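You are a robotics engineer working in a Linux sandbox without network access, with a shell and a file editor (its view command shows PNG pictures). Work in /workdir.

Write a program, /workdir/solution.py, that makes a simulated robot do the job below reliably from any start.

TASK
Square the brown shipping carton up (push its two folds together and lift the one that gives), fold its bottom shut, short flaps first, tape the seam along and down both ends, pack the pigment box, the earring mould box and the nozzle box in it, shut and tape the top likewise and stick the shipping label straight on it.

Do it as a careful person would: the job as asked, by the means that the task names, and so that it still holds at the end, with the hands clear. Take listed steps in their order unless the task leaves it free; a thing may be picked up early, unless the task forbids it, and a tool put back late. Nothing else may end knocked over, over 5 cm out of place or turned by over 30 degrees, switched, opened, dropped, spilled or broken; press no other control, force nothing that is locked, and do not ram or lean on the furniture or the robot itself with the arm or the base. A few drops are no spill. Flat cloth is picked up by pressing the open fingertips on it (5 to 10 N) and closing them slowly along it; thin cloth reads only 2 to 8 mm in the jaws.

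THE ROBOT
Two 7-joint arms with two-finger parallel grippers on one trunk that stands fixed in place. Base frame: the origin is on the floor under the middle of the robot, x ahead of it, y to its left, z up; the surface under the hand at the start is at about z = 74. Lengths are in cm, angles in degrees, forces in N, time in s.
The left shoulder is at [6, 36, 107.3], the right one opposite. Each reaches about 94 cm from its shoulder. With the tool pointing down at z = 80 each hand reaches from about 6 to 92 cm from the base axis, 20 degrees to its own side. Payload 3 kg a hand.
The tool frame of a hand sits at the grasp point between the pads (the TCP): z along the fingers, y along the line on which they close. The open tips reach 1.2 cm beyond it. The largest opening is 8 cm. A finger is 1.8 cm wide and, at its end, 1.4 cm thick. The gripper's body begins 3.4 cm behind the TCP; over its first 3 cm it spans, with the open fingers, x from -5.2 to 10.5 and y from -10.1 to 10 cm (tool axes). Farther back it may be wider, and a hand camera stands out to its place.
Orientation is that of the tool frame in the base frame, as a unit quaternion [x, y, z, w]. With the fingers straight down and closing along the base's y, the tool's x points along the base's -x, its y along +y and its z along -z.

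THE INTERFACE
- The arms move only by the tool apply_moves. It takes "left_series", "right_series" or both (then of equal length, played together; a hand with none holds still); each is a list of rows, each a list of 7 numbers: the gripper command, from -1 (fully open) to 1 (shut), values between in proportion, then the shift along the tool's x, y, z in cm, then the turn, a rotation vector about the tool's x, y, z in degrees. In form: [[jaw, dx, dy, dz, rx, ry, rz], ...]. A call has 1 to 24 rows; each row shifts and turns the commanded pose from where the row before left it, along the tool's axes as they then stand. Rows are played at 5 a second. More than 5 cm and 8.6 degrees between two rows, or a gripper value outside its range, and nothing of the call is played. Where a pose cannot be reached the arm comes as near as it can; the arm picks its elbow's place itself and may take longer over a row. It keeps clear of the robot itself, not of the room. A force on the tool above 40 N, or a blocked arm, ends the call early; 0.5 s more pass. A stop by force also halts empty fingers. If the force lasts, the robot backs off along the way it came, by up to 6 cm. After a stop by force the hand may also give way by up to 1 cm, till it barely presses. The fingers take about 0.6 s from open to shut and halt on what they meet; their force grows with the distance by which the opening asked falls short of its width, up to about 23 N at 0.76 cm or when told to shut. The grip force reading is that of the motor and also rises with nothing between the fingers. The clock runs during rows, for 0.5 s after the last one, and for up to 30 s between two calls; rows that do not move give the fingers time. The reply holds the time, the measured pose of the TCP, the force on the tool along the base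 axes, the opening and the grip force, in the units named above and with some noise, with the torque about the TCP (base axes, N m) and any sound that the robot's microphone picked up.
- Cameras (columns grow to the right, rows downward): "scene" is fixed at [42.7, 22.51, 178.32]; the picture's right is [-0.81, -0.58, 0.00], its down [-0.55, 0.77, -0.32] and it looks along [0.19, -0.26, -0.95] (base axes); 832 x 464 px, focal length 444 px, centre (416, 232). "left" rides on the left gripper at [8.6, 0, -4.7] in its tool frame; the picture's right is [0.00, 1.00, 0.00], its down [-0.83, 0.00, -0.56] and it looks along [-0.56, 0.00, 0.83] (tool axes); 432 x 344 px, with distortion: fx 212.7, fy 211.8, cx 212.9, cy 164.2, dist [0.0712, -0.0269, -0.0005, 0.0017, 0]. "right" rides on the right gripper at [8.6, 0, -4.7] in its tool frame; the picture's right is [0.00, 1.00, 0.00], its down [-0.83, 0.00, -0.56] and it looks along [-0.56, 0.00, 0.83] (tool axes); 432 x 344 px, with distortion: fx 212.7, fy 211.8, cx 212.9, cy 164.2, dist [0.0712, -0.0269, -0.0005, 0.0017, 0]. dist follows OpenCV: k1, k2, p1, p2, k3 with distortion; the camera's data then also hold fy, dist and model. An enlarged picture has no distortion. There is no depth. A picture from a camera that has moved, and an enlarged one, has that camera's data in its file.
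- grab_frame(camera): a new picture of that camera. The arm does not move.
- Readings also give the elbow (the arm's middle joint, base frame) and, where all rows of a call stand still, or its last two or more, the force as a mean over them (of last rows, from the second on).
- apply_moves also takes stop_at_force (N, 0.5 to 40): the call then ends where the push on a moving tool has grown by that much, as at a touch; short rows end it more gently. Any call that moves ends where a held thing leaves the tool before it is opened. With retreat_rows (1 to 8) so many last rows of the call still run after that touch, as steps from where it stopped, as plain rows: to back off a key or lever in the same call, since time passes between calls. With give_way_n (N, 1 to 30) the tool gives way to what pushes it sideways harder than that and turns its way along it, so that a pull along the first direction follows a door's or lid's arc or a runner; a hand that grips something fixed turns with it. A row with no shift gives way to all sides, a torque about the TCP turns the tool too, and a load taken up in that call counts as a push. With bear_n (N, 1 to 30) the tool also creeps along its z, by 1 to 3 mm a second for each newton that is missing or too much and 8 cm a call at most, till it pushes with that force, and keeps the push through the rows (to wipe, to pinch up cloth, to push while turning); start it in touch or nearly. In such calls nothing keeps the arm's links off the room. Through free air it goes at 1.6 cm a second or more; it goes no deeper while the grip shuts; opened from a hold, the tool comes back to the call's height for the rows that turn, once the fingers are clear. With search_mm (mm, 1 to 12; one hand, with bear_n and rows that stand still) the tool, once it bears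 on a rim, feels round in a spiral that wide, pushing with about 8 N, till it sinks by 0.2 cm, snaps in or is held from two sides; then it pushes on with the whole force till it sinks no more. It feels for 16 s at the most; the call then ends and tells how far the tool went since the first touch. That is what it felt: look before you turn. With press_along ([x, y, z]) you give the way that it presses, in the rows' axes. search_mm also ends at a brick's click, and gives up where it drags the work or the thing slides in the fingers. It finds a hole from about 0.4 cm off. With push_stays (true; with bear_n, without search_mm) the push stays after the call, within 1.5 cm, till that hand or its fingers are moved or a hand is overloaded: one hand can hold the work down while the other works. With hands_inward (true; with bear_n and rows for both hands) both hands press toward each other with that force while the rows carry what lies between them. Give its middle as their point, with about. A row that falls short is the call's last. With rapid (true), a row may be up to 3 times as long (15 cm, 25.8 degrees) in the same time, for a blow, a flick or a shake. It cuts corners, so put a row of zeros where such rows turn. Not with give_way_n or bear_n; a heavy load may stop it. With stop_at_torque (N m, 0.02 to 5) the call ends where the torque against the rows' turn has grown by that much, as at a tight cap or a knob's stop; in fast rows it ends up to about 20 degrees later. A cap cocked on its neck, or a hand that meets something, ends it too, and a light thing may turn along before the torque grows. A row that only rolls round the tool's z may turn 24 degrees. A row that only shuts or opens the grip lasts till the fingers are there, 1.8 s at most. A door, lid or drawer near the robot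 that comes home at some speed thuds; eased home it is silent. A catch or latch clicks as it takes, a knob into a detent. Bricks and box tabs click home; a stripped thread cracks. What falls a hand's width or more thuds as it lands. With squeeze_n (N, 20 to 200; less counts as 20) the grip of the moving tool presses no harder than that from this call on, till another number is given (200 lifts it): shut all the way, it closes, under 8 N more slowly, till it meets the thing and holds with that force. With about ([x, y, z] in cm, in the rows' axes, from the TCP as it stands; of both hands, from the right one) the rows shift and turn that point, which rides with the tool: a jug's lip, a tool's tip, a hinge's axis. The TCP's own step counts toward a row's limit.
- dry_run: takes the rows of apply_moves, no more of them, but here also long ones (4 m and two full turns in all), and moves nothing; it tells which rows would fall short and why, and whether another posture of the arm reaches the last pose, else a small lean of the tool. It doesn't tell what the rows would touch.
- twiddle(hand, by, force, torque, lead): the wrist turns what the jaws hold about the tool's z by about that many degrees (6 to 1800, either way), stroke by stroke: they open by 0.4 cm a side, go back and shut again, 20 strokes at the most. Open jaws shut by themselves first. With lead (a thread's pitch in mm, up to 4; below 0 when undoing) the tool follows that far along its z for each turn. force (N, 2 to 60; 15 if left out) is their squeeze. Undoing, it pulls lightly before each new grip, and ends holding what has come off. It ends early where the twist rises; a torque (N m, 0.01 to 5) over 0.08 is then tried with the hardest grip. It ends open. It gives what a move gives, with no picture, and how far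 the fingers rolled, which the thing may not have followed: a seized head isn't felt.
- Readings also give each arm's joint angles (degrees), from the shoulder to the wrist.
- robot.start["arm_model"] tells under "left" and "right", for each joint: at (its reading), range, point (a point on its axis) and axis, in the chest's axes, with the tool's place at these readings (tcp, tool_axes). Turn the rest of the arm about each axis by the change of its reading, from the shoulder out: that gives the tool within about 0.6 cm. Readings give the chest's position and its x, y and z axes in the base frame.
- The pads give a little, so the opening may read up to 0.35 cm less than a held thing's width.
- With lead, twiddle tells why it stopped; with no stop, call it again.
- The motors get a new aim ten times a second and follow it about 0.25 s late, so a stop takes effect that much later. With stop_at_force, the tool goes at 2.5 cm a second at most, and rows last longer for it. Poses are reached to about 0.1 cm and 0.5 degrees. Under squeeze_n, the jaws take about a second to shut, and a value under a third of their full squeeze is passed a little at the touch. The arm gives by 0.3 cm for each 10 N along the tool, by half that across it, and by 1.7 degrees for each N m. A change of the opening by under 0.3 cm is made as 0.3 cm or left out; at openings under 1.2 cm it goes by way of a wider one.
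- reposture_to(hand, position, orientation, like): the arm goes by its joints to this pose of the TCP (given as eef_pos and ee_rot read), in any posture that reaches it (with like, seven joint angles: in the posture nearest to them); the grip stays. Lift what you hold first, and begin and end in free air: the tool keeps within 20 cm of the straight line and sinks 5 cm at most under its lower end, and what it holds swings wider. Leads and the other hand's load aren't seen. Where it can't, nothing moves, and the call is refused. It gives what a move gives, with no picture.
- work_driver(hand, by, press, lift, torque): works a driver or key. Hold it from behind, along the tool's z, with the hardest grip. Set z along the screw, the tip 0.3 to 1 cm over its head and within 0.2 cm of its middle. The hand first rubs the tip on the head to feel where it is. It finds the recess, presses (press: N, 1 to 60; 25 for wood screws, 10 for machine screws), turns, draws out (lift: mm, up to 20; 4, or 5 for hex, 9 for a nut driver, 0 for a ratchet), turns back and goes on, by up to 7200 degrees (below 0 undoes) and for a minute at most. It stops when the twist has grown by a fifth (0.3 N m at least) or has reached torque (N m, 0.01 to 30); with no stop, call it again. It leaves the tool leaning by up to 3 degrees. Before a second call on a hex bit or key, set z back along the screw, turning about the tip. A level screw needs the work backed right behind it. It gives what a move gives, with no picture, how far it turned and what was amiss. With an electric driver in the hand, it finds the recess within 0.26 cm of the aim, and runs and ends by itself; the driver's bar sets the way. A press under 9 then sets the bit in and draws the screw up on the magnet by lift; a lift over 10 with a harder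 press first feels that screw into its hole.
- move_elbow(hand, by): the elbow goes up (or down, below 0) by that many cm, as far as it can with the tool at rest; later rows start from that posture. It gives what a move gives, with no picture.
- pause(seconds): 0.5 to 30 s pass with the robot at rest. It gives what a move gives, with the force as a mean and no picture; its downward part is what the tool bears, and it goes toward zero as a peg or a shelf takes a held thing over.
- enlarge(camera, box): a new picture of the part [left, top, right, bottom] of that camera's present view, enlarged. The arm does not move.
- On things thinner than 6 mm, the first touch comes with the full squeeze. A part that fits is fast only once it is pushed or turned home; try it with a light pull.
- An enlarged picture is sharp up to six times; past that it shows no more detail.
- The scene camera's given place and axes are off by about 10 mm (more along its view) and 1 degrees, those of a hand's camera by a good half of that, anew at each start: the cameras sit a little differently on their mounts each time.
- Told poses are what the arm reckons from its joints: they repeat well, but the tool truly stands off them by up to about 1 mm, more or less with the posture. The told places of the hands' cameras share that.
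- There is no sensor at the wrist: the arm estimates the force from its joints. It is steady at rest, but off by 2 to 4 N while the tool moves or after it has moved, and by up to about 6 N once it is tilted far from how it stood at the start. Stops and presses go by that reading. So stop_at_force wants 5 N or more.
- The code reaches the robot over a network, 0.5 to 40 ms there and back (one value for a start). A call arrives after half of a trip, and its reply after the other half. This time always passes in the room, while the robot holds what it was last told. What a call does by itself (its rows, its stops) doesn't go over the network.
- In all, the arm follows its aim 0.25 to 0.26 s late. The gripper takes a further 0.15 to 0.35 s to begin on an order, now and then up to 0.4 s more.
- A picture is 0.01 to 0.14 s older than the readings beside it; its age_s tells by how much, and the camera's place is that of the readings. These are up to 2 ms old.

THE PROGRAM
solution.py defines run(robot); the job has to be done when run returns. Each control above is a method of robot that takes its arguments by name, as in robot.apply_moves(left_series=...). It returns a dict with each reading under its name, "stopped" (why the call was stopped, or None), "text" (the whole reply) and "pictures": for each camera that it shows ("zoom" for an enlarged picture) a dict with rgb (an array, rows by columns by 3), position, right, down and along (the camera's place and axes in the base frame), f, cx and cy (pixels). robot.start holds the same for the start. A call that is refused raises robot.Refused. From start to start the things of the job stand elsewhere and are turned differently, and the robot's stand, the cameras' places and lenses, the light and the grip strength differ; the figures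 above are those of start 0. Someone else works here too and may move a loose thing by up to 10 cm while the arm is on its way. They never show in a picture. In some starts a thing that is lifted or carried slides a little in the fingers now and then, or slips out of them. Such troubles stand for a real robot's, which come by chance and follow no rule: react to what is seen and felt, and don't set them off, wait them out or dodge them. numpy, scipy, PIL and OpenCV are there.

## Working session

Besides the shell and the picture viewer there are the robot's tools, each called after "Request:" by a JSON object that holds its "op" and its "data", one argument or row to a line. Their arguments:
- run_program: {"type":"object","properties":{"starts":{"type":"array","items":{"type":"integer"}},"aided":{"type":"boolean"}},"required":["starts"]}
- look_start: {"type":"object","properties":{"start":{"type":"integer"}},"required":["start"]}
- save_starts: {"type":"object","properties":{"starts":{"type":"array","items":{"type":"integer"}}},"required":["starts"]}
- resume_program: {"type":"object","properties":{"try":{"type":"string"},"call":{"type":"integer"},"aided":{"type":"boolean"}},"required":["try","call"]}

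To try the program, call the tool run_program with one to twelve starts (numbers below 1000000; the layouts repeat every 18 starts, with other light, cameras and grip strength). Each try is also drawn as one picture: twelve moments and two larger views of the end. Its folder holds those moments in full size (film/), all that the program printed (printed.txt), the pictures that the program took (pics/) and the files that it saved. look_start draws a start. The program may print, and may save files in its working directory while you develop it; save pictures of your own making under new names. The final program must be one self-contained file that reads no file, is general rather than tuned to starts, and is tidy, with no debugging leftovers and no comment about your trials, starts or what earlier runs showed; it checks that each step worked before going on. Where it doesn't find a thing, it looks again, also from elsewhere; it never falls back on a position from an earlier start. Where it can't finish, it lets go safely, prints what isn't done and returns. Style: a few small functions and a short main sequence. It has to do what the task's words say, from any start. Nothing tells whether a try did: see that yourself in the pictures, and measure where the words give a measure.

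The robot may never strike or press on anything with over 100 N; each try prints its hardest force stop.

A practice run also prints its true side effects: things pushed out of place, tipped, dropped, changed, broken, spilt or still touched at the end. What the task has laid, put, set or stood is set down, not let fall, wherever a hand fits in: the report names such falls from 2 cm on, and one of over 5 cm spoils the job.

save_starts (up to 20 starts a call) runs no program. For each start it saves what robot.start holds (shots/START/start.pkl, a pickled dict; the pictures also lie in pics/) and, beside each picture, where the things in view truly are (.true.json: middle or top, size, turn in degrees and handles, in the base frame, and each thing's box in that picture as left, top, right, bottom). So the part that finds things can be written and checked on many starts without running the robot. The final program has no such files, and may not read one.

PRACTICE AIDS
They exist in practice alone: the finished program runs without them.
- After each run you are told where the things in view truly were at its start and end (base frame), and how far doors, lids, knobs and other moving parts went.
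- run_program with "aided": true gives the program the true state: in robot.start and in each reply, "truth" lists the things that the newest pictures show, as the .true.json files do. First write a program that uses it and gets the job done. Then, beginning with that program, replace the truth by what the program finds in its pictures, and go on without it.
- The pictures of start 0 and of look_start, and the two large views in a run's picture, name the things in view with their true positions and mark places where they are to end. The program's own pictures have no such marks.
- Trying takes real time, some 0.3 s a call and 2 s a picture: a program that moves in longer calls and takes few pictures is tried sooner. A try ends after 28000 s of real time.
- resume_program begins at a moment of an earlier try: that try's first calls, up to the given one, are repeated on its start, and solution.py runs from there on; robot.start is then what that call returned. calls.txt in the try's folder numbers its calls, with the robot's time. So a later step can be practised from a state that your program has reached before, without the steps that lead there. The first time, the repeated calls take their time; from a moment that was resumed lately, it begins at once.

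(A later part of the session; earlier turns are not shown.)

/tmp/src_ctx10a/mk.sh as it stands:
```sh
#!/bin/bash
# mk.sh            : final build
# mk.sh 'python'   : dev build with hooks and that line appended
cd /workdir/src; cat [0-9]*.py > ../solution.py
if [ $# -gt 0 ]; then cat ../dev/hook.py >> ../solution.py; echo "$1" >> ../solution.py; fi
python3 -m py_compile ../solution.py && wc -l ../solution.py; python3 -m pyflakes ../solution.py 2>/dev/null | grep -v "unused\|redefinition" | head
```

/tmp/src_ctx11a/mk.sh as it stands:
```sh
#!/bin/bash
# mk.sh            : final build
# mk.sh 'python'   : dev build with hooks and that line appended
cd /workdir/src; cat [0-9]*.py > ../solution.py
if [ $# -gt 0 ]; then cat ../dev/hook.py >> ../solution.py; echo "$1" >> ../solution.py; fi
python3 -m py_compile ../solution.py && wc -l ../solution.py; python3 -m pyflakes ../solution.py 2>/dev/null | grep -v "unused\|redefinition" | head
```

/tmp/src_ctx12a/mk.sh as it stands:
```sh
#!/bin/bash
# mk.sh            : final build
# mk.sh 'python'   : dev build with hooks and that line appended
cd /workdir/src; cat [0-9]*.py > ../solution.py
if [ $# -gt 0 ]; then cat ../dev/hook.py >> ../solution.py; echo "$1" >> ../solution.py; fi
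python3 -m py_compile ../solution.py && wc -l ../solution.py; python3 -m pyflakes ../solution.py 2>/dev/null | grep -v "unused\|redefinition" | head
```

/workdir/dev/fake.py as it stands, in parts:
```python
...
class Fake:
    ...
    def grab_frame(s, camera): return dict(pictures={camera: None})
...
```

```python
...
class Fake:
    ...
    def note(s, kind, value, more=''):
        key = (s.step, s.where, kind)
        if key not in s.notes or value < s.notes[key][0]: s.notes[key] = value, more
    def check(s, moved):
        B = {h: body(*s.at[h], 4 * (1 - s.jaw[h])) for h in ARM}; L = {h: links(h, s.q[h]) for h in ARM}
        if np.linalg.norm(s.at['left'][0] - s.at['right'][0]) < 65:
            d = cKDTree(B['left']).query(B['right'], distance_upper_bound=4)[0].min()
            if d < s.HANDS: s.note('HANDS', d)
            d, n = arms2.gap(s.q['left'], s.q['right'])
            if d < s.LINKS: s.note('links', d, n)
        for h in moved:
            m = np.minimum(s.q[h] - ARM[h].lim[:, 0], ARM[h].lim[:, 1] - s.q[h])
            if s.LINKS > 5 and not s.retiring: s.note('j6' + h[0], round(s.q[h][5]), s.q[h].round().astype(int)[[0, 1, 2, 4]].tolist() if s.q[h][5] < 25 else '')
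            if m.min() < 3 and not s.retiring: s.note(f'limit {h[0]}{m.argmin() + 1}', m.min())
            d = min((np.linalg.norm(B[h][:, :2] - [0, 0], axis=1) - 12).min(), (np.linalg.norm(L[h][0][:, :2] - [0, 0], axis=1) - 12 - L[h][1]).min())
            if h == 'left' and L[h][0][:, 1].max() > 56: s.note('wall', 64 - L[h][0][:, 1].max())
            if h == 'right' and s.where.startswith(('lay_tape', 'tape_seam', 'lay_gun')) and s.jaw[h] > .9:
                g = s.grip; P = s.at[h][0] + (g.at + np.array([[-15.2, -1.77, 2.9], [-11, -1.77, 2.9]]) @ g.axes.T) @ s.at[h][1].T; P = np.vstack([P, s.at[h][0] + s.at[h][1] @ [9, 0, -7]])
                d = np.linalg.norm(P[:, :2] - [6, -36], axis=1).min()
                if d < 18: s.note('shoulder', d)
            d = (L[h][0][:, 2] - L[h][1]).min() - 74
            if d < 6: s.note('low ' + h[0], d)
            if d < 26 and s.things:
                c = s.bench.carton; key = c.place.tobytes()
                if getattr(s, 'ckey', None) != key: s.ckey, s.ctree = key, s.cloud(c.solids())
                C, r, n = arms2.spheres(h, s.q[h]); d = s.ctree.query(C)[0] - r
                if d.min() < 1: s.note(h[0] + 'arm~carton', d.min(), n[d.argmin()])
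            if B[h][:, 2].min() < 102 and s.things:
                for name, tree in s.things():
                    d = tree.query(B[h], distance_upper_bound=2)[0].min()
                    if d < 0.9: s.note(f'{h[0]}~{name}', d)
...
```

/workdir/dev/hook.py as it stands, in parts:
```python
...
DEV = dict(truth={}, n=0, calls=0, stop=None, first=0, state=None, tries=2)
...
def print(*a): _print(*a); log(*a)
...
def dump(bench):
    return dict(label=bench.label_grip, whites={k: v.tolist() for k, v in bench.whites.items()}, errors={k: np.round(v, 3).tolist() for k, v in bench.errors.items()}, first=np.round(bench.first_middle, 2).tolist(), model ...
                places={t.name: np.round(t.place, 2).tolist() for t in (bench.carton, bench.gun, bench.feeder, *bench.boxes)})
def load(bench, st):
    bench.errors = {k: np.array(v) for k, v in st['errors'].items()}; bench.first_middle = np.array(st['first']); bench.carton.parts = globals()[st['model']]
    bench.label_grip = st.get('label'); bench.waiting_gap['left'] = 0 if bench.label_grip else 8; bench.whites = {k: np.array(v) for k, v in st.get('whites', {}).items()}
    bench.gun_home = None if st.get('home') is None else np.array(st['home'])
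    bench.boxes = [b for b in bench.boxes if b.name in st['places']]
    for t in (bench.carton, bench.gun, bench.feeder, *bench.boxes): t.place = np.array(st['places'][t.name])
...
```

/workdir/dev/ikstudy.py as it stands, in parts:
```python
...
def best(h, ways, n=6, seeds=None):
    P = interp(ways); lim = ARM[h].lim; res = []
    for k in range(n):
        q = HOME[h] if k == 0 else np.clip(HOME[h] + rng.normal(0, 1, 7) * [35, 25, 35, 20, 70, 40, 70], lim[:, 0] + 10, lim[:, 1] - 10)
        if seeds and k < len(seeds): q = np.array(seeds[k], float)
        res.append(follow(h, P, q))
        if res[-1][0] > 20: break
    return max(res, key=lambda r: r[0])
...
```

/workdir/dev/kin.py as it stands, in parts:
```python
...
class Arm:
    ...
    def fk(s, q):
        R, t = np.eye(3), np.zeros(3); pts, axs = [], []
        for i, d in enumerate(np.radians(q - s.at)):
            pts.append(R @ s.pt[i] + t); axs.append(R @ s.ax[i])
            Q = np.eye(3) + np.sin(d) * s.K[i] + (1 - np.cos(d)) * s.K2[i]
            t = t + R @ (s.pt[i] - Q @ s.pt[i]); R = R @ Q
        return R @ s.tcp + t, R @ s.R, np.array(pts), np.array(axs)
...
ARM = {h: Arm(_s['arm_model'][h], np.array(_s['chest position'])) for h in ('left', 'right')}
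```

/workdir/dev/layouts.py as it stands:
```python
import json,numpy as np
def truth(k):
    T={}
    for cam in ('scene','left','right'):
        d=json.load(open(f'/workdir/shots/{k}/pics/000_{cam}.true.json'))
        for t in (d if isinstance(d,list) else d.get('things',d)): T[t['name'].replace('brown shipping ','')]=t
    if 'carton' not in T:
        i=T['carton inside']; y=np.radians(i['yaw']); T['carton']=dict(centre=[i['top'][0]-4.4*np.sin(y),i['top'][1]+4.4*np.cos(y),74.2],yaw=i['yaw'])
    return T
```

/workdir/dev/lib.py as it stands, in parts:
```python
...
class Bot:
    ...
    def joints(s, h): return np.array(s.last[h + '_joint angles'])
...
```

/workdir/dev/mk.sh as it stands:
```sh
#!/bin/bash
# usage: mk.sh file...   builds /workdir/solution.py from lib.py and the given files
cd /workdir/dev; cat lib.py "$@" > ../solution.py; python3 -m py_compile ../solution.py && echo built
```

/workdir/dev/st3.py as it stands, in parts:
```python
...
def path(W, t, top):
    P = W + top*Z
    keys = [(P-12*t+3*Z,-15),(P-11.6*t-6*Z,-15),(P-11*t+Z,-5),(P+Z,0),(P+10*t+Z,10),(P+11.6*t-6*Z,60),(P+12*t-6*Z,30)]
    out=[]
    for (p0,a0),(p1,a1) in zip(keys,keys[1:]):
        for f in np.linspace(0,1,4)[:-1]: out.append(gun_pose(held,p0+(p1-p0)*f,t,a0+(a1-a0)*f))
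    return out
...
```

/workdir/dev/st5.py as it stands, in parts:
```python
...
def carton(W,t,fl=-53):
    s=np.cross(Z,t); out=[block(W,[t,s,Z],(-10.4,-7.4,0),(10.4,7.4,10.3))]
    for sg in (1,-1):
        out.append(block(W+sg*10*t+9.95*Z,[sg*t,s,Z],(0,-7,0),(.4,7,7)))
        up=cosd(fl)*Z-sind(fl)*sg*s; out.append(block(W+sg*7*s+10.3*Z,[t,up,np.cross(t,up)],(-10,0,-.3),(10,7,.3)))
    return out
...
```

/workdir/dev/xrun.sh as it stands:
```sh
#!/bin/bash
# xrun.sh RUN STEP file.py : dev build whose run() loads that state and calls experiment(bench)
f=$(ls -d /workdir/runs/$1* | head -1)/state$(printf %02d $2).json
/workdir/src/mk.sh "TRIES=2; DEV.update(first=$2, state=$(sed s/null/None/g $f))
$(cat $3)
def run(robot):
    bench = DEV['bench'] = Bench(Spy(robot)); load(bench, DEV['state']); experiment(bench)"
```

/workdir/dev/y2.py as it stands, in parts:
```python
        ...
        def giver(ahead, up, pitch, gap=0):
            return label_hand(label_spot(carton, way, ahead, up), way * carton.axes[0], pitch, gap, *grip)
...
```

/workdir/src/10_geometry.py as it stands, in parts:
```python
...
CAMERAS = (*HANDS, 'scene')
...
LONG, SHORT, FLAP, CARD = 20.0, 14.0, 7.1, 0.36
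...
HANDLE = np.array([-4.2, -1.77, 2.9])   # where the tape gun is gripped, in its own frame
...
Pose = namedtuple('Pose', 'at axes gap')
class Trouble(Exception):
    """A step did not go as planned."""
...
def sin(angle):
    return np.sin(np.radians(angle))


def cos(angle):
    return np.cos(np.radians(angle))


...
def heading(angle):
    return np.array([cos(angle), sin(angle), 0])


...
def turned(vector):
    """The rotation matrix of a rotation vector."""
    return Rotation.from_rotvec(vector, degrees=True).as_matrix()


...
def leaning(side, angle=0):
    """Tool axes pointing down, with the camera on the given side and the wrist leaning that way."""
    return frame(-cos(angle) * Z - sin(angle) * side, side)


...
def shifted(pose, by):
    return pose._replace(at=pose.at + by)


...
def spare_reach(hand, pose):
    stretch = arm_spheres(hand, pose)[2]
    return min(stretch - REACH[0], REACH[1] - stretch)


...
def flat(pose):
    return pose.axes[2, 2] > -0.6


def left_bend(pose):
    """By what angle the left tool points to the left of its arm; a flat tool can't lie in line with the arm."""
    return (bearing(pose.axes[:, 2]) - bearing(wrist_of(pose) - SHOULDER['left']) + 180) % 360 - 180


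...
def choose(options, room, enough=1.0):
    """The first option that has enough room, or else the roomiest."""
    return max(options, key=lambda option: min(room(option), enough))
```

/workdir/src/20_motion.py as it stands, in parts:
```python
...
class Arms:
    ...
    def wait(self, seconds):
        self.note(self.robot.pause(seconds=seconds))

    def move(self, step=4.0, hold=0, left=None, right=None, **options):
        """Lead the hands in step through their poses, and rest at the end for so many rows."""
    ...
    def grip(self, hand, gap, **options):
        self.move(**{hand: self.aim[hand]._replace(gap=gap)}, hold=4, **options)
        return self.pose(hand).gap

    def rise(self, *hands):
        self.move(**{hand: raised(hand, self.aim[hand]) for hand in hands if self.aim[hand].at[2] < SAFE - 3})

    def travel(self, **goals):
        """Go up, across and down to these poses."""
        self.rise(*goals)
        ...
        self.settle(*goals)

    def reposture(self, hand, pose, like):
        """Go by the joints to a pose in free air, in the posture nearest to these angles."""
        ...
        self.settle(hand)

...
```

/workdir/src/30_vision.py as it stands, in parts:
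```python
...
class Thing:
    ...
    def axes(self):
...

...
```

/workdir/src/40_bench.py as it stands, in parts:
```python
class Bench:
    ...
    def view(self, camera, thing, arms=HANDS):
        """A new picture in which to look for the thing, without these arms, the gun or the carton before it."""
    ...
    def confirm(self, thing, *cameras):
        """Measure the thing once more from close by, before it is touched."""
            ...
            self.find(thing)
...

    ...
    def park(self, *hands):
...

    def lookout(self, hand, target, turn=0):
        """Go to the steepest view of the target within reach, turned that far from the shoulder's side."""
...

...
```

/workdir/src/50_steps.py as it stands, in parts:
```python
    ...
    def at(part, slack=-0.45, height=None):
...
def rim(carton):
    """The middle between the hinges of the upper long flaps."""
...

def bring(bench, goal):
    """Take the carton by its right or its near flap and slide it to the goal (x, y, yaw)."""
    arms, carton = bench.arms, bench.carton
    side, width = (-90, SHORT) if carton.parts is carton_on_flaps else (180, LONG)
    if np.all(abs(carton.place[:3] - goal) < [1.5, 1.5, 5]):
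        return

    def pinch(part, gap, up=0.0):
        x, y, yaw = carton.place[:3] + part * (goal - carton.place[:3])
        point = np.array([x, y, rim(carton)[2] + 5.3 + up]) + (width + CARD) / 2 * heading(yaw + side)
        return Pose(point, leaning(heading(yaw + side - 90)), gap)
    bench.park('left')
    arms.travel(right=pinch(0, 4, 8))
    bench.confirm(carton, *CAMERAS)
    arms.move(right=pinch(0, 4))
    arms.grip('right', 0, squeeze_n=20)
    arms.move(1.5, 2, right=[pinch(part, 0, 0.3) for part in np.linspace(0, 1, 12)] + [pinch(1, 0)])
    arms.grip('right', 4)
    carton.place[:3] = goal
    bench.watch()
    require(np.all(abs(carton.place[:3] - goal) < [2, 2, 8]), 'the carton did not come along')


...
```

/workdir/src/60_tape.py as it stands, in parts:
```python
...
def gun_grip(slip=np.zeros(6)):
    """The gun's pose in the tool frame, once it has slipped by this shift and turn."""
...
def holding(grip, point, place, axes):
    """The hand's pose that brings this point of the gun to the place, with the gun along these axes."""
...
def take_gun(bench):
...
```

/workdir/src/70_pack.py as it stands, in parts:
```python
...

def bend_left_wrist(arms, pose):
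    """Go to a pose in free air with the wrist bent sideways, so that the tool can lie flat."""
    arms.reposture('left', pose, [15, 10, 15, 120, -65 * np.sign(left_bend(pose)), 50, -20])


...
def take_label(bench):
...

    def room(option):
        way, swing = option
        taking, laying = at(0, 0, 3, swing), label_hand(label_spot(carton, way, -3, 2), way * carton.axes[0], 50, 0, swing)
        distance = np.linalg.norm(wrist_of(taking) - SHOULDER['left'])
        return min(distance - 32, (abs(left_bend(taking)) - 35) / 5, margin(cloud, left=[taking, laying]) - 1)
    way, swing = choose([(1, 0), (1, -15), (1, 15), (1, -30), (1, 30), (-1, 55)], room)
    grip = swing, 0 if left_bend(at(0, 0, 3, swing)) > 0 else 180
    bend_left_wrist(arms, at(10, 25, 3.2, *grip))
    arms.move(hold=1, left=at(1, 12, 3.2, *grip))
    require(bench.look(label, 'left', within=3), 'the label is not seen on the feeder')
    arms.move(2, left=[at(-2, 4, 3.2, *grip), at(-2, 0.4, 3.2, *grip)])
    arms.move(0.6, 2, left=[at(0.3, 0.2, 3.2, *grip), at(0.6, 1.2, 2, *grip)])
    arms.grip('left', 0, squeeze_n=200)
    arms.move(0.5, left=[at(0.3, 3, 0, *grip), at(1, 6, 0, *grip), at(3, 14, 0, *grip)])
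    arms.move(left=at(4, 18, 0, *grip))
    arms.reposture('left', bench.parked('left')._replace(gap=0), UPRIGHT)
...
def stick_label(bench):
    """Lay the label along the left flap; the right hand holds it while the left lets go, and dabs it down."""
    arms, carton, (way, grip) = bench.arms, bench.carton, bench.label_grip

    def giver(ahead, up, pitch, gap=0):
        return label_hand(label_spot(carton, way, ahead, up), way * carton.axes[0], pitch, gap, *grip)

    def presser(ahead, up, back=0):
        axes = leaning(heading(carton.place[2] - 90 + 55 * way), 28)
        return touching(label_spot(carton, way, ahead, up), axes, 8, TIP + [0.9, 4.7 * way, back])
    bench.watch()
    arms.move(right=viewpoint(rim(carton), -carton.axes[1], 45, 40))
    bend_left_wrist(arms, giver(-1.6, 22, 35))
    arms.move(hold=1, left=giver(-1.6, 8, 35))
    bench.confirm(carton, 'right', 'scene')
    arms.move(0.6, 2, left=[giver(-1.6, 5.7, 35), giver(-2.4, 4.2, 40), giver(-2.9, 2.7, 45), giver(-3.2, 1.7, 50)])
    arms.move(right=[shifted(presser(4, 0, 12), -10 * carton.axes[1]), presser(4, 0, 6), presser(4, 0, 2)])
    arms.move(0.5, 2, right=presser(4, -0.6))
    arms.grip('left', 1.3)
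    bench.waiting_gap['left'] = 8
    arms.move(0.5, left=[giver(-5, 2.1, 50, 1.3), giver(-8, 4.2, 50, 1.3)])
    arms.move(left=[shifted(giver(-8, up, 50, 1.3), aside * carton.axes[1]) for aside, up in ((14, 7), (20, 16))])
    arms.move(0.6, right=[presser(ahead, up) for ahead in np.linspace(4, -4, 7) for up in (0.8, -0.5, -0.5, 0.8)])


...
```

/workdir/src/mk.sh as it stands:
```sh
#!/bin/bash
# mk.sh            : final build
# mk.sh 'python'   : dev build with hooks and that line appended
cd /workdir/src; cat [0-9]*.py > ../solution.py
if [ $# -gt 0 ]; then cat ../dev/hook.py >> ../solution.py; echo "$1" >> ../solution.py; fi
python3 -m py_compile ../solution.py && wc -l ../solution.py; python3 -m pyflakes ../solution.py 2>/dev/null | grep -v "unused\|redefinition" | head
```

```bash
cd /workdir; python3 - <<'E'
import sys; sys.path.insert(0,'dev'); from ed import sub
sub('50', "side, width = (-90, SHORT) if carton.parts is carton_on_flaps else (180, LONG)", "side, width, twist = (-90, SHORT, 180) if carton.parts is carton_on_flaps else (180, LONG, 270)")
sub('50', "leaning(heading(yaw + side - 90)), gap)", "leaning(heading(yaw + twist)), gap)")
sub('70', '''def bend_left_wrist(arms, pose):
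    """Go to a pose in free air with the wrist bent sideways, so that the tool can lie flat."""
    arms.reposture('left', pose, [15, 10, 15, 120, -65 * np.sign(left_bend(pose)), 50, -20])
''', '''def bend_left_wrist(arms, poses):
    """Go to one of these poses in free air with the wrist bent sideways, so that the tool can lie flat."""
    for pose in poses:
        with contextlib.suppress(arms.robot.Refused):
            return arms.reposture('left', pose, [15, 10, 15, 120, -65 * np.sign(left_bend(pose)), 50, -20])
    raise Trouble('the left wrist does not get into place')
''')
sub('70', "bend_left_wrist(arms, at(10, 25, 3.2, *grip))", "bend_left_wrist(arms, [at(ahead, up, 3.2, *grip) for ahead in (10, 15, 5) for up in (25, 20)])")
sub('70', "bend_left_wrist(arms, giver(-1.6, 22, 35))", "bend_left_wrist(arms, [giver(-1.6, 22, pitch) for pitch in (35, 50, 42, 58)])")
s=open('dev/ghost.py').read()
s=s.replace("            if m.min() < 3 and not s.retiring","            if m[6] < 18 and not s.retiring: s.note(f'J7{h[0]}', m[6])\n            if m.min() < 3 and not s.retiring").replace("if d < 18: s.note('shoulder', d)","if d < 15.5: s.note('shoulder', d)")
open('dev/ghost.py','w').write(s)
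E
cd dev; OMP_NUM_THREADS=1 python3 ghost.py > /tmp/g.txt; python3 - <<'E'
import re
for blk in open('/tmp/g.txt').read().split('== ')[1:]:
    L=blk.split('\n'); best={}
    for l in L[1:]:
        m=re.match(r'\s+(\d+) (\w+):\S+ (.*)',l)
        if not m: continue
        for it in m[3].split('; '):
            mm=re.match(r'(.*?) (-?\d+\.\d)',it); k=(m[1],m[2][:8],mm[1]); best[k]=min(best.get(k,99),float(mm[2]))
    print(L[0].split()[0], '; '.join(f'{a}.{b} {c} {v}' for (a,b,c),v in best.items()))
E
```

```text
0 2.flip J7l 7.6; 2.flip J7r 12.3; 12.lower_in J7r 17.5; 17.fold_sho J7r 17.7
1 0.lookout SHORT r -2.2; 0.lookout limit r4 1.0; 12.bring SHORT r -2.6; 12.bring limit r4 1.0; 15.bring limit r4 2.6; 22.bend_lef J7l 7.5; 22.stick_la J7l 12.5; 22.stick_la HANDS 1.1
2 1.square_u l~tape 0.5; 2.flip J7l 14.2; 2.flip J7r 16.9; 13.take_box J7r 7.2; 13.lower_in J7r 17.6; 17.fold_sho J7r 18.0
3 2.flip J7l 1.6; 2.flip J7r 6.9; 2.flip limit l7 1.6; 12.take_box J7r 12.5; 14.lower_in J7r 15.7
4 2.flip rarm~carton 0.3; 2.flip J7l 7.9; 2.flip J7r 11.3; 14.take_box larm~carton 0.7; 17.fold_sho J7r 17.9
5 2.flip J7l 6.8; 2.flip J7r 11.1; 6.fold_sho J7r 17.0; 14.take_box r~tape 0.5
6 1.square_u l~tape 0.1; 2.flip J7l 1.0; 2.flip J7r 2.5; 2.flip limit l7 1.0; 2.flip SHORT l -1.0; 2.flip limit r7 2.5; 12.lower_in J7r 16.4; 14.lower_in J7r 13.2
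7 1.square_u l~tape 0.1; 2.flip J7l 12.3; 2.flip J7r 16.7; 17.fold_sho J7r 17.7
8 2.flip J7l 11.2; 12.take_box r~nozz 0.8; 12.lower_in J7r 16.0
9 2.flip J7l 12.2; 2.flip J7r 15.9; 12.lower_in J7r 13.4; 14.lower_in J7r 12.2; 22.stick_la HANDS 0.7
10 0.lookout HANDS 1.4; 0.survey HANDS 1.4; 1.square_u links 3.0; 2.flip J7l 2.2; 2.flip J7r 7.8; 2.flip limit l7 2.2; 12.lower_in J7r 8.9; 14.lower_in J7r 9.9
11 1.square_u l~tape 0.8; 2.flip J7l 12.2; 2.flip J7r 17.4
12 2.flip J7l 13.1; 2.flip J7r 16.4; 12.take_box rarm~carton 0.7; 14.take_box r~tape 0.7
13 2.flip J7l 11.3; 2.flip J7r 17.1; 8.take_gun r~labe 0.5; 8.lay_gun_ r~labe 0.5; 14.take_box J7r 14.7; 14.lower_in J7r 10.8; 17.fold_sho J7r 16.2; 19.take_gun r~labe 0.5; 19.lay_gun_ r~labe 0.5
14 2.flip J7l 8.0; 2.flip J7r 13.2; 14.lower_in J7r 17.5; 17.fold_sho J7r 17.0
15 1.square_u l~tape 0.2; 2.flip J7l 11.9; 2.flip J7r 14.1; 17.fold_sho J7r 16.2
16 2.flip J7l 10.1; 2.flip J7r 15.5; 12.lower_in J7r 11.2
17 2.flip J7l 14.2; 2.flip J7r 16.5; 5.fold_sho J7r 16.9
```

```bash
cd /workdir; python3 - <<'E'
import sys; sys.path.insert(0,'dev'); from ed import sub
s=open('src/50_steps.py').read()
a=s.index('def bring(bench, goal):'); b=s.index("    arms.grip('right', 4)\n    carton.place[:3] = goal")
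s=s[:a]+'''def bring(bench, goal):
    """Take the carton by an upright flap and slide it to the goal (x, y, yaw)."""
    arms, carton = bench.arms, bench.carton
    sides, width, twist = ([-90], SHORT, 180) if carton.parts is carton_on_flaps else ([180, 0], LONG, 270)
    if np.all(abs(carton.place[:3] - goal) < [1.5, 1.5, 5]):
        return

    def pinch(side, part, gap, up=0.0):
        x, y, yaw = carton.place[:3] + part * (goal - carton.place[:3])
        point = np.array([x, y, rim(carton)[2] + 5.3 + up]) + (width + CARD) / 2 * heading(yaw + side)
        return Pose(point, leaning(heading(yaw + twist)), gap)
    flap = choose(sides, lambda side: min(spare_reach('right', pinch(side, part, 4)) for part in (0, 1)), 4)
    bench.park('left')
    arms.travel(right=pinch(flap, 0, 4, 8))
    bench.confirm(carton, *CAMERAS)
    arms.move(right=pinch(flap, 0, 4))
    arms.grip('right', 0, squeeze_n=20)
    arms.move(1.5, 2, right=[pinch(flap, part, 0, 0.3) for part in np.linspace(0, 1, 12)] + [pinch(flap, 1, 0)])
'''+s[b:]
open('src/50_steps.py','w').write(s)
E
cat > dev/gs.py <<'E'
"""short form of ghost.py's output (stdin)"""
import re, sys
for blk in sys.stdin.read().split('== ')[1:]:
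    L=blk.split('\n'); best={}
    for l in L[1:]:
        m=re.match(r'\s+(\d+) (\w+):\S+ (.*)',l)
        if not m: continue
        for it in m[3].split('; '):
            mm=re.match(r'(.*?) (-?\d+\.\d)',it); k=(m[1],m[2][:8],mm[1]); best[k]=min(best.get(k,99),float(mm[2]))
    print(L[0].split()[0], '; '.join(f'{a}.{b} {c} {v}' for (a,b,c),v in best.items() if not (c.startswith('J7') and v > 7)))
E
cd dev; OMP_NUM_THREADS=1 python3 ghost.py 1 17 | python3 gs.py; cd ../runs/091_start5;  awk '/^== 12/,/^== 13/' log.txt | cut -c1-170; cd ../091_start10; awk '/^== 7/,/^== 8/' log.txt | cut -c1-170
```

```text
1 0.lookout SHORT r -2.2; 0.lookout limit r4 1.0; 22.stick_la HANDS 1.1
17 
== 12 pack the pigment box call 276 t 457
  inside pigment scene 0.0
  L35 pigment q1.00 [ 81 -19  81] err [ 0.19 -0.06 -0.78] 
  L36 carton q0.95 [ 60 -17  20  91 -53   2 -52   0] err [ 0.04  0.03 -0.2 ] BTF=-52 FTF=-53
  L37 carton q0.96 [ 60  -8  19  90 -53   1 -52   0] err [ 0.    0.02 -0.54] BTF=-52 FTF=-53
  L38 pigment q1.00 [ 81 -18  82] err [ 0.04  0.08 -0.24] 
Trying to pack the pigment box: the pigment box is not in the fingers
  L39 carton q0.97 [ 60  -8  19  90 -54   1 -52   0] err [-0.    0.01 -0.53] BTF=-52 FTF=-53
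  inside pigment scene 0.0
  L40 pigment q0.12 [ 81 -18  82] err [ 9.64  1.38 -1.24] 
  L41 pigment q0.94 [ 71 -20  84] err [-0.1   0.11  0.76] 
Trying to pack the pigment box: the pigment box has moved
  L42 carton q0.96 [ 60  -8  19  90 -54   1 -52   0] err [-0.01  0.02 -0.52] BTF=-52 FTF=-53
  inside pigment scene 0.0
  L43 pigment q0.28 [ 71 -20  84] err [-0.1   0.11  0.76] 
  L44 pigment q0.99 [ 71 -20  83] err [-0.11  0.09  0.42] 
  L45 carton q0.81 [ 60  -6  29  92 -48   1 -52   2] err [ 0.09  0.1  -0.33] BTF=-48 FTF=-53
   . 347 lower_into:1169 r[-1  0  5]
  inside pigment right 48.6
  L46 carton q0.97 [ 60  -6  29  90 -52   2 -52   0] err [0.07 0.08 0.11] BTF=-52 FTF=-53
== 13 pack the earring mould box call 357 t 583
== 7 fold the long bottom flaps call 156 t 248
  L22 carton q0.85 [ 53 -26  19  87 -54  70 -54  66] err [-0.08  0.03  0.16] BBF=-54 FBF=-53 LBF=65 RBF=64
   . 163 fold_long_flaps:945 l[1 1 5]
   . 164 push:936 l[-1  4  4] r[ 1 -3  8]
   . 165 fold_long_flaps:947  stopped in row 13 (right hand): the force on the tool passed its limit at 40 N (the readings are from after the stop); the commanded pose is
Trying to fold the long bottom flaps: a move was stopped: stopped in row 13 (right hand): the force on the tool passed its limit at 40 N (the readings are from after the 
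  L23 carton q0.92 [ 53 -26  13  92  46  93 -48  77] err [0.37 0.21 0.38] BBF=45 FBF=-48 RBF=84
  L24 carton q0.83 [ 53 -26  13  92  46  84 -49  84] err [0.34 0.12 0.06] BBF=45 FBF=-48 RBF=84
   . 184 push:936 l[0 5 1] r[-1 -4 13]
   . 185 fold_long_flaps:947 l[ 1 11  9] r[ 0 -7 12]
   . 186 push:936 l[-4  7  6] r[-1 -6 12]
  L25 carton q0.87 [ 53 -26  11  92  51  79  51  77] err [ 0.34  0.23 -0.1 ] BBF=50 FBF=50
== 8 tape the bottom call 195 t 314
```

```bash
cd /workdir; python3 -c "
import json; print(json.load(open('runs/091_start17/state01.json'))['call'])"; cat > dev/y3.py <<'E'
def show(bench, tag):
    r = bench.robot.grab_frame(camera='scene'); t = [t for t in r['truth'] if 'gun' in t['name']]; a = bench.arms.readings
    print(tag, DEV['calls'], a['right_ft_force'], a['right_wrist_torque'], a['right_finger_gap'], [(x['centre'], x['yaw'], x['size']) for x in t], bench.arms.sounds); bench.arms.sounds.clear()
def experiment(bench):
    arms, gun = bench.arms, bench.gun
    nose = gun.axes[0]; end = gun.at + np.array([-13.3, -1.77, 2.9]) @ gun.axes
    grasp = Pose(end, leaning(-nose), 4.5)
    arms.travel(right=shifted(grasp, 8 * Z)); arms.move(1.5, 1, right=grasp); arms.grip('right', 0, squeeze_n=200); show(bench, 'grip')
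    arms.move(1.5, 2, right=[Pose(end + a * nose + u * Z, leaning(-nose), 0) for a, u in ((2, 14), (6, 29))]); show(bench, 'up')
    top = end + 6 * nose - 2.9 * Z
    arms.move(1.5, 2, right=Pose(top + 32 * Z, leaning(nose), 0)); show(bench, 'twisted')
    L = 29
    for a in range(0, 61, 10):
        arms.move(1, 1, right=[Pose(top - 1.15 * L * sin(b) * nose + ((L + 0.3) * cos(b) + 2.9 * sin(b)) * Z, leaning(nose), 0) for b in (max(a - 5, 0), a)]); show(bench, a)
    arms.move(1.5, 1, right=[Pose(end + 6 * Z, leaning(nose), 0), Pose(end, leaning(nose), 0)]); show(bench, 'down')
    arms.grip('right', 4.5); bench.park('right'); show(bench, 'end')
E
dev/xrun.sh 091_start17 1 dev/y3.py
```

```text
33
1441 ../solution.py
```

Request:
{"op": "resume_program", "data": {
  "try": "091_start17",
  "call": 33,
  "aided": true
}}

```text
start 17: the program ran to its end; ended at 100 s after 32 calls; force stops 0; side effects: none; picture: runs/094_start17/film.png
truly, at the start (base frame, cm): brown shipping carton middle [44.0, 2.7, 74.2], turned -83.0 degrees; pigment box middle [69.3, -3.6, 75.7], turned -138.0 degrees; brown shipping carton inside top [39.6, 2.1, 81.3], turned -83.0 degrees; earring mould box middle [67.7, -19.6, 75.5], turned 143.0 degrees; nozzle box middle [64.1, 10.1, 75.4], turned 170.0 degrees; shipping label middle [48.6, 42.5, 81.5], turned -94.0 degrees; brown shipping carton back top flap middle [54.3, -10.2, 75.1], turned to 0.0 degrees (shut 90.0, open 0.0); label feeder middle [52.1, 42.3, 77.7], turned -94.0 degrees; red tape gun middle [59.4, 26.0, 76.9], turned -5.0 degrees; brown shipping carton back wall middle [45.7, -11.2, 75.1], turned to 178.0 degrees (shut 90.0, open 0.0); leaflet middle [88.5, -3.3, 87.3], turned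 -85.0 degrees; brown shipping carton front top flap middle [52.6, 3.7, 74.2], turned to 0.0 degrees (shut 90.0, open 0.0); brown shipping carton back bottom flap middle [37.1, -12.3, 75.1], turned to 0.0 degrees (shut 90.0, open 0.0); brown shipping carton left top flap middle [51.8, 6.7, 74.8], turned to 0.0 degrees (shut 90.0, open 0.0); brown shipping carton left wall middle [43.6, 5.7, 74.8], turned to 2.0 degrees (shut 90.0, open 0.0); brown shipping carton left bottom flap middle [35.5, 4.7, 74.8], turned to 0.0 degrees (shut 90.0, open 0.0)
truly, at the end (base frame, cm): brown shipping carton middle [44.0, 2.7, 74.2], turned -83.0 degrees; pigment box middle [69.3, -3.6, 75.7], turned -138.0 degrees; brown shipping carton inside top [39.6, 2.1, 81.3], turned -83.0 degrees; earring mould box middle [67.7, -19.6, 75.5], turned 143.0 degrees; nozzle box middle [64.1, 10.1, 75.4], turned 170.0 degrees; shipping label middle [48.6, 42.5, 81.5], turned -94.0 degrees; label feeder middle [52.1, 42.3, 77.7], turned -94.0 degrees
truly, parts that move: brown shipping carton back top flap turns from 90 (shut) to 0 (open) degrees: 0 at the start, 0 to 0 on the way, 0 at the end; brown shipping carton back wall turns from 90 (shut) to 0 (open) degrees: 178 at the start, 178 to 178 on the way, 178 at the end; brown shipping carton front top flap turns from 90 (shut) to 0 (open) degrees: 0 at the start, 0 to 0 on the way, 0 at the end; brown shipping carton back bottom flap turns from 90 (shut) to 0 (open) degrees: 0 at the start, 0 to 0 on the way, 0 at the end; brown shipping carton left top flap turns from 90 (shut) to 0 (open) degrees: 0 at the start, 0 to 0 on the way, 0 at the end; brown shipping carton left wall turns from 90 (shut) to 0 (open) degrees: 2 at the start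, 2 to 2 on the way, 2 at the end; brown shipping carton left bottom flap turns from 90 (shut) to 0 (open) degrees: 0 at the start, 0 to 0 on the way, 0 at the end; brown shipping carton front bottom flap turns from 90 (shut) to 0 (open) degrees: 0 at the start, 0 to 0 on the way, 0 at the end
grip 38 [0.7, -0.1, -0.1] [0.13, 0.13, -0.02] 2.21 [([59.4, 26.1, 76.9], -5.0, [30.7, 12.5, 5.8])] []
up 40 [-1.0, -0.2, -4.4] [0.03, 0.25, 0.19] 2.21 [([59.0, 26.2, 94.0], -5.0, [30.7, 12.5, 5.8])] []
twisted 43 [1.1, -1.2, 3.8] [1.28, -0.56, -0.27] 3.11 [([54.7, 29.3, 93.5], 67.0, [30.7, 12.5, 5.8])] []
0 45 [-3.9, -14.8, 28.5] [1.09, -0.2, 0.0] 3.22 [([54.7, 28.9, 93.1], 68.0, [30.7, 12.5, 5.8])] []
10 47 [3.5, 1.1, 4.4] [1.5, -1.04, -0.11] 3.22 [([51.6, 29.2, 92.8], 47.0, [30.7, 12.5, 5.8])] []
20 49 [1.3, -0.2, 3.4] [0.97, -0.87, -0.17] 3.16 [([47.8, 28.8, 92.5], 33.0, [30.7, 12.5, 5.8])] []
30 51 [1.9, 2.0, 2.8] [1.09, -0.66, 0.29] 3.05 [([44.5, 28.4, 91.8], 23.0, [30.7, 12.5, 5.8])] []
40 53 [0.0, -1.0, -0.3] [0.46, -0.41, -0.05] 2.21 [([38.8, 24.4, 87.6], -4.0, [30.7, 12.5, 5.8])] []
50 55 [-1.5, -0.2, 2.5] [0.08, -0.5, 0.08] 2.21 [([36.5, 24.6, 86.1], -4.0, [30.7, 12.5, 5.8])] []
60 57 [-0.4, 0.1, 0.7] [0.12, -0.38, -0.17] 2.21 [([34.7, 24.8, 84.2], -4.0, [30.7, 12.5, 5.8])] []
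down 59 [0.6, 1.3, 0.8] [-0.14, -0.06, 0.09] 2.21 [([59.5, 22.7, 77.0], -5.0, [30.7, 12.5, 5.8])] []
end 65 [0.0, 0.0, -0.1] [0.08, 0.02, 0.1] 8.01 [] []
```

```bash
cd /workdir; cat > dev/y3.py <<'E'
def show(bench, tag):
    r = bench.robot.grab_frame(camera='scene'); t = [t for t in r['truth'] if 'gun' in t['name']]; a = bench.arms.readings
    print(tag, DEV['calls'], a['right_ft_force'], a['right_wrist_torque'], a['right_finger_gap'], [(np.array(x['centre']) - a['right_eef_pos'], x['yaw']) for x in t], bench.arms.sounds); bench.arms.sounds.clear()
def pics(bench, tag):
    bench.park('right'); V = [bench.view('scene', bench.gun)]
    bench.lookout('right', bench.gun.at, 50); V.append(bench.view('right', bench.gun)); bench.park('right')
    pickle.dump([v.__dict__ for v in V], open(tag + '.pkl', 'wb')); print(tag, DEV['calls'])
def flipit(bench, end, nose, aside):
    arms = bench.arms
    grasp = Pose(end, leaning(-nose), 4.5)
    arms.travel(right=shifted(grasp, 8 * Z)); arms.move(1.5, 1, right=grasp); arms.grip('right', 0, squeeze_n=200)
    def hanging(tilt, twist):
        return Pose(end + aside * twist / 180 + (12 - 32 * sin(tilt)) * nose + 28 * cos(tilt) * Z, leaning(-nose, 28) @ turned(twist * Z), 0)
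    arms.move(1.5, 2, right=hanging(15, 0)); show(bench, 'up')
    arms.move(1.5, 2, right=hanging(15, 180)); show(bench, 'twisted')
    arms.wait(3); show(bench, 'waited')
    for a in (30, 45, 60):
        arms.move(1.5, 1, right=hanging(a, 180)); show(bench, a)
    arms.move(1.5, 1, right=Pose(end + aside, leaning(nose), 0)); show(bench, 'down')
    arms.grip('right', 4.5)
def experiment(bench):
    arms, gun = bench.arms, bench.gun
    nose = gun.axes[0]; end = gun.at + np.array([-13.3, -1.77, 2.9]) @ gun.axes
    pics(bench, 'normal')
    flipit(bench, end, nose, 3.5 * gun.axes[1]); pics(bench, 'flipped')
    flipit(bench, end + 3.5 * gun.axes[1], nose, -3.5 * gun.axes[1])
    take_gun(bench); arms.rise('right')
    def edge(roll, up): return holding(gun_grip(), HANDLE, gun.at - 4 * nose + up * Z, turned(roll * nose) @ gun.axes.T)
    arms.move(right=[edge(0, 25), edge(45, 25), edge(85, 20), edge(85, 12.5)], hold=2); arms.grip('right', 8); arms.move(right=shifted(arms.aim['right'], -4 * Y + 4 * Z))
    pics(bench, 'belly')
E
dev/xrun.sh 091_start17 1 dev/y3.py
```

```text
1455 ../solution.py
```

Request:
{"op": "resume_program", "data": {
  "try": "091_start17",
  "call": 33,
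  "aided": true
}}

```text
start 17: the program crashed; ended at 85 s after 23 calls; force stops 0; side effects: po gun is still touched; picture: runs/095_start17/film.png
truly, at the start (base frame, cm): brown shipping carton middle [44.0, 2.7, 74.2], turned -83.0 degrees; pigment box middle [69.3, -3.6, 75.7], turned -138.0 degrees; brown shipping carton inside top [39.6, 2.1, 81.3], turned -83.0 degrees; earring mould box middle [67.7, -19.6, 75.5], turned 143.0 degrees; nozzle box middle [64.1, 10.1, 75.4], turned 170.0 degrees; shipping label middle [48.6, 42.5, 81.5], turned -94.0 degrees; brown shipping carton back top flap middle [54.3, -10.2, 75.1], turned to 0.0 degrees (shut 90.0, open 0.0); label feeder middle [52.1, 42.3, 77.7], turned -94.0 degrees; red tape gun middle [59.4, 26.0, 76.9], turned -5.0 degrees; brown shipping carton back wall middle [45.7, -11.2, 75.1], turned to 178.0 degrees (shut 90.0, open 0.0); leaflet middle [88.5, -3.3, 87.3], turned -85.0 degrees; brown shipping carton front top flap middle [52.6, 3.7, 74.2], turned to 0.0 degrees (shut 90.0, open 0.0); brown shipping carton back bottom flap middle [37.1, -12.3, 75.1], turned to 0.0 degrees (shut 90.0, open 0.0); brown shipping carton left top flap middle [51.8, 6.7, 74.8], turned to 0.0 degrees (shut 90.0, open 0.0); brown shipping carton left wall middle [43.6, 5.7, 74.8], turned to 2.0 degrees (shut 90.0, open 0.0); brown shipping carton left bottom flap middle [35.5, 4.7, 74.8], turned to 0.0 degrees (shut 90.0, open 0.0)
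truly, at the end (base frame, cm): brown shipping carton middle [44.0, 2.7, 74.2], turned -83.0 degrees; pigment box middle [69.3, -3.6, 75.7], turned -138.0 degrees; brown shipping carton inside top [39.6, 2.1, 81.3], turned -83.0 degrees; earring mould box middle [67.7, -19.6, 75.5], turned 143.0 degrees; nozzle box middle [64.1, 10.1, 75.4], turned 170.0 degrees; shipping label middle [48.6, 42.5, 81.5], turned -94.0 degrees; red tape gun middle [43.8, 27.6, 84.9], turned -4.0 degrees; label feeder middle [52.1, 42.3, 77.7], turned -94.0 degrees; brown shipping carton left bottom flap middle [35.5, 4.7, 74.8], turned to 0.0 degrees (shut 90.0, open 0.0); brown shipping carton left wall middle [43.6, 5.7, 74.8], turned to 2.0 degrees (shut 90.0, open 0.0); brown shipping carton front bottom flap middle [35.4, 1.6, 74.2], turned to 0.0 degrees (shut 90.0, open 0.0); brown shipping carton left top flap middle [51.8, 6.7, 74.8], turned to 0.0 degrees (shut 90.0, open 0.0); brown shipping carton front top flap middle [52.6, 3.7, 74.2], turned to 0.0 degrees (shut 90.0, open 0.0)
truly, parts that move: brown shipping carton back top flap turns from 90 (shut) to 0 (open) degrees: 0 at the start, 0 to 0 on the way, 0 at the end; brown shipping carton back wall turns from 90 (shut) to 0 (open) degrees: 178 at the start, 178 to 178 on the way, 178 at the end; brown shipping carton front top flap turns from 90 (shut) to 0 (open) degrees: 0 at the start, 0 to 0 on the way, 0 at the end; brown shipping carton back bottom flap turns from 90 (shut) to 0 (open) degrees: 0 at the start, 0 to 0 on the way, 0 at the end; brown shipping carton left top flap turns from 90 (shut) to 0 (open) degrees: 0 at the start, 0 to 0 on the way, 0 at the end; brown shipping carton left wall turns from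 90 (shut) to 0 (open) degrees: 2 at the start, 2 to 2 on the way, 2 at the end; brown shipping carton left bottom flap turns from 90 (shut) to 0 (open) degrees: 0 at the start, 0 to 0 on the way, 0 at the end; brown shipping carton right top flap turns from 90 (shut) to 0 (open) degrees: -0 at the start, -0 to -0 on the way, -0 at the end
normal 39
up 45 [-0.3, 0.0, -5.9] [0.09, 0.44, -0.14] 2.21 [(array([  8.87,   1.02, -11.07]), -4.0)] []
twisted 48 [-0.8, -0.9, -5.5] [0.22, 0.12, 0.07] 2.21 [(array([  4.19,  -2.08, -13.42]), -4.0)] []
waited 50 [-0.8, -0.9, -5.4] [0.23, 0.12, 0.08] 2.21 [(array([  4.19,  -2.08, -13.42]), -4.0)] []
30 52 [-0.5, 0.0, 3.2] [0.42, -0.38, 0.01] 2.21 [(array([  5.67,  -2.07, -12.89]), -3.0)] []
45 54 [1.7, 0.6, 0.0] [0.12, -0.14, -0.12] 2.21 [(array([  9.59,  -2.4 , -10.22]), -4.0)] []
Traceback (most recent call last):
  File "solution.py", line 1455, in run
    bench = DEV['bench'] = Bench(Spy(robot)); load(bench, DEV['state']); experiment(bench)
                                                                         ~~~~~~~~~~^^^^^^^
  File "solution.py", line 1448, in experiment
    flipit(bench, end, nose, 3.5 * gun.axes[1]); pics(bench, 'flipped')
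    ~~~~~~^^^^^^^^^^^^^^^^^^^^^^^^^^^^^^^^^^^^^
  File "solution.py", line 1441, in flipit
    arms.move(1.5, 1, right=hanging(a, 180)); show(bench, a)
    ~~~~~~~~~^^^^^^^^^^^^^^^^^^^^^^^^^^^^^^^
  File "solution.py", line 239, in move
    played = self.play({hand: path[:24] for hand, path in paths.items()}, options)
  File "solution.py", line 257, in play
    require(max(misses, default=0) < 0.95, 'a hand could not get where it had to')
    ~~~~~~~^^^^^^^^^^^^^^^^^^^^^^^^^^^^^^^^^^^^^^^^^^^^^^^^^^^^^^^^^^^^^^^^^^^^^^^
  File "solution.py", line 54, in require
    raise Trouble(complaint)
<run_path>.Trouble: a hand could not get where it had to
```

```bash
cd /workdir; grep reach runs/095_start17/log.txt | cut -c1-250; sed -i 's/(12 - 32 \* sin(tilt))/(16 - 30 * sin(tilt))/; s/(30, 45, 60)/(30, 45, 57)/' dev/y3.py; dev/xrun.sh 091_start17 1 dev/y3.py
```

```text
   . 55 flipit:1441  right hand out of reach, approached as far as the arm can: row 4 (row 4: the arm would meet the other arm; short by 0.5 cm and 0.0 degrees)
   . 56 flipit:1441  right hand out of reach, approached as far as the arm can: row 1 (row 1: the arm would meet the other arm; short by 1.9 cm and 0.0 degrees)
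1455 ../solution.py
```

Request:
{"op": "resume_program", "data": {
  "try": "091_start17",
  "call": 33,
  "aided": true
}}

```text
start 17: the program crashed; ended at 88 s after 24 calls; force stops 1, the hardest at 58 N; side effects: po gun is still touched; picture: runs/096_start17/film.png
truly, at the start (base frame, cm): brown shipping carton middle [44.0, 2.7, 74.2], turned -83.0 degrees; pigment box middle [69.3, -3.6, 75.7], turned -138.0 degrees; brown shipping carton inside top [39.6, 2.1, 81.3], turned -83.0 degrees; earring mould box middle [67.7, -19.6, 75.5], turned 143.0 degrees; nozzle box middle [64.1, 10.1, 75.4], turned 170.0 degrees; shipping label middle [48.6, 42.5, 81.5], turned -94.0 degrees; brown shipping carton back top flap middle [54.3, -10.2, 75.1], turned to 0.0 degrees (shut 90.0, open 0.0); label feeder middle [52.1, 42.3, 77.7], turned -94.0 degrees; red tape gun middle [59.4, 26.0, 76.9], turned -5.0 degrees; brown shipping carton back wall middle [45.7, -11.2, 75.1], turned to 178.0 degrees (shut 90.0, open 0.0); leaflet middle [88.5, -3.3, 87.3], turned -85.0 degrees; brown shipping carton front top flap middle [52.6, 3.7, 74.2], turned to 0.0 degrees (shut 90.0, open 0.0); brown shipping carton back bottom flap middle [37.1, -12.3, 75.1], turned to 0.0 degrees (shut 90.0, open 0.0); brown shipping carton left top flap middle [51.8, 6.7, 74.8], turned to 0.0 degrees (shut 90.0, open 0.0); brown shipping carton left wall middle [43.6, 5.7, 74.8], turned to 2.0 degrees (shut 90.0, open 0.0); brown shipping carton left bottom flap middle [35.5, 4.7, 74.8], turned to 0.0 degrees (shut 90.0, open 0.0)
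truly, at the end (base frame, cm): brown shipping carton middle [44.0, 2.7, 74.2], turned -83.0 degrees; pigment box middle [69.3, -3.6, 75.7], turned -138.0 degrees; earring mould box middle [67.7, -19.6, 75.5], turned 143.0 degrees; nozzle box middle [64.1, 10.1, 75.4], turned 170.0 degrees; shipping label middle [48.6, 42.5, 81.5], turned -94.0 degrees; label feeder middle [52.1, 42.3, 77.7], turned -94.0 degrees; red tape gun middle [59.7, 26.4, 77.0], turned -4.0 degrees; brown shipping carton left top flap middle [51.8, 6.7, 74.8], turned to 0.0 degrees (shut 90.0, open 0.0); brown shipping carton left wall middle [43.6, 5.7, 74.8], turned to 2.0 degrees (shut 90.0, open 0.0); brown shipping carton front top flap middle [52.6, 3.7, 74.2], turned to 0.0 degrees (shut 90.0, open 0.0); brown shipping carton left bottom flap middle [35.5, 4.7, 74.8], turned to 0.0 degrees (shut 90.0, open 0.0); brown shipping carton front bottom flap middle [35.4, 1.6, 74.2], turned to 0.0 degrees (shut 90.0, open 0.0); brown shipping carton back top flap middle [54.3, -10.2, 75.1], turned to 0.0 degrees (shut 90.0, open 0.0); brown shipping carton back wall middle [45.7, -11.2, 75.1], turned to 178.0 degrees (shut 90.0, open 0.0); brown shipping carton back bottom flap middle [37.1, -12.3, 75.1], turned to 0.0 degrees (shut 90.0, open 0.0)
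truly, parts that move: brown shipping carton back top flap turns from 90 (shut) to 0 (open) degrees: 0 at the start, 0 to 0 on the way, 0 at the end; brown shipping carton back wall turns from 90 (shut) to 0 (open) degrees: 178 at the start, 178 to 178 on the way, 178 at the end; brown shipping carton front top flap turns from 90 (shut) to 0 (open) degrees: 0 at the start, 0 to 0 on the way, 0 at the end; brown shipping carton back bottom flap turns from 90 (shut) to 0 (open) degrees: 0 at the start, 0 to 0 on the way, 0 at the end; brown shipping carton left top flap turns from 90 (shut) to 0 (open) degrees: 0 at the start, 0 to 0 on the way, 0 at the end; brown shipping carton left wall turns from 90 (shut) to 0 (open) degrees: 2 at the start, 2 to 2 on the way, 2 at the end; brown shipping carton left bottom flap turns from 90 (shut) to 0 (open) degrees: 0 at the start, 0 to 0 on the way, 0 at the end; brown shipping carton right top flap turns from 90 (shut) to 0 (open) degrees: -0 at the start, -0 to -0 on the way, -0 at the end
normal 39
up 45 [-0.6, 0.5, -6.4] [0.06, 0.33, -0.16] 2.21 [(array([  8.63,   1.02, -11.18]), -5.0)] []
twisted 48 [-0.8, -0.8, -5.5] [0.23, 0.11, 0.08] 2.21 [(array([  4.33,  -2.08, -13.35]), -4.0)] []
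waited 50 [-0.8, -0.8, -5.5] [0.22, 0.11, 0.07] 2.21 [(array([  4.34,  -2.08, -13.35]), -4.0)] []
30 52 [0.0, 0.5, 2.2] [0.59, -0.35, 0.09] 2.21 [(array([  5.55,  -1.99, -12.89]), -2.0)] []
45 54 [-0.6, 0.4, 2.6] [0.21, -0.16, -0.15] 2.21 [(array([  9.49,  -2.43, -10.18]), -4.0)] []
57 56 [0.0, 1.1, 1.0] [0.2, -0.36, -0.01] 2.21 [(array([11.47, -2.68, -7.76]), -5.0)] []
Traceback (most recent call last):
  File "solution.py", line 1455, in run
    bench = DEV['bench'] = Bench(Spy(robot)); load(bench, DEV['state']); experiment(bench)
                                                                         ~~~~~~~~~~^^^^^^^
  File "solution.py", line 1448, in experiment
    flipit(bench, end, nose, 3.5 * gun.axes[1]); pics(bench, 'flipped')
    ~~~~~~^^^^^^^^^^^^^^^^^^^^^^^^^^^^^^^^^^^^^
  File "solution.py", line 1442, in flipit
    arms.move(1.5, 1, right=Pose(end + aside, leaning(nose), 0)); show(bench, 'down')
    ~~~~~~~~~^^^^^^^^^^^^^^^^^^^^^^^^^^^^^^^^^^^^^^^^^^^^^^^^^^^
  File "solution.py", line 239, in move
    played = self.play({hand: path[:24] for hand, path in paths.items()}, options)
  File "solution.py", line 256, in play
    require(not stopped, f'a move was stopped: {stopped}')
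    ~~~~~~~^^^^^^^^^^^^^^^^^^^^^^^^^^^^^^^^^^^^^^^^^^^^^^^
  File "solution.py", line 54, in require
    raise Trouble(complaint)
<run_path>.Trouble: a move was stopped: stopped in row 13 (right hand): the force on the tool passed its limit at 58 N (the readings are from after the stop); the commanded pose is now the measured one
```

```bash
cd /workdir; tail -3 runs/096_start17/calls.txt | cut -c1-600; tail -2 runs/096_start17/joints.txt; cd dev; python3 -c "
from kin import *
l=open('../runs/096_start17/joints.txt').read().split('\n')[-2].split('|')[1]
print(ARM['right'].fk(np.array(l.split(),float)+.5*np.sign(np.array(l.split(),float)))[:2])"; ls ../runs/096_start17/film
```

```text
55 85.2 s apply_moves
56 85.2 s grab_frame
57 88.3 s apply_moves
55 flipit:1441 -31 -46 0 157 0 68 -31 | 33 50 50 85 -72 70 -70 |
57 flipit:1442 -31 -46 0 157 0 68 -31 | 28 75 51 63 -58 63 -95 |
(array([46.63511132, 28.59781284, 77.36761168]), array([[ 0.99648864, -0.07904305,  0.02761485],
       [-0.07949533, -0.99671188,  0.01568172],
       [ 0.02628452, -0.01782191, -0.99949562]]))
00_43s.png
01_43s.png
02_48s.png
03_54s.png
04_60s.png
05_70s.png
06_75s.png
07_76s.png
08_80s.png
09_81s.png
10_85s.png
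11_88s.png
```

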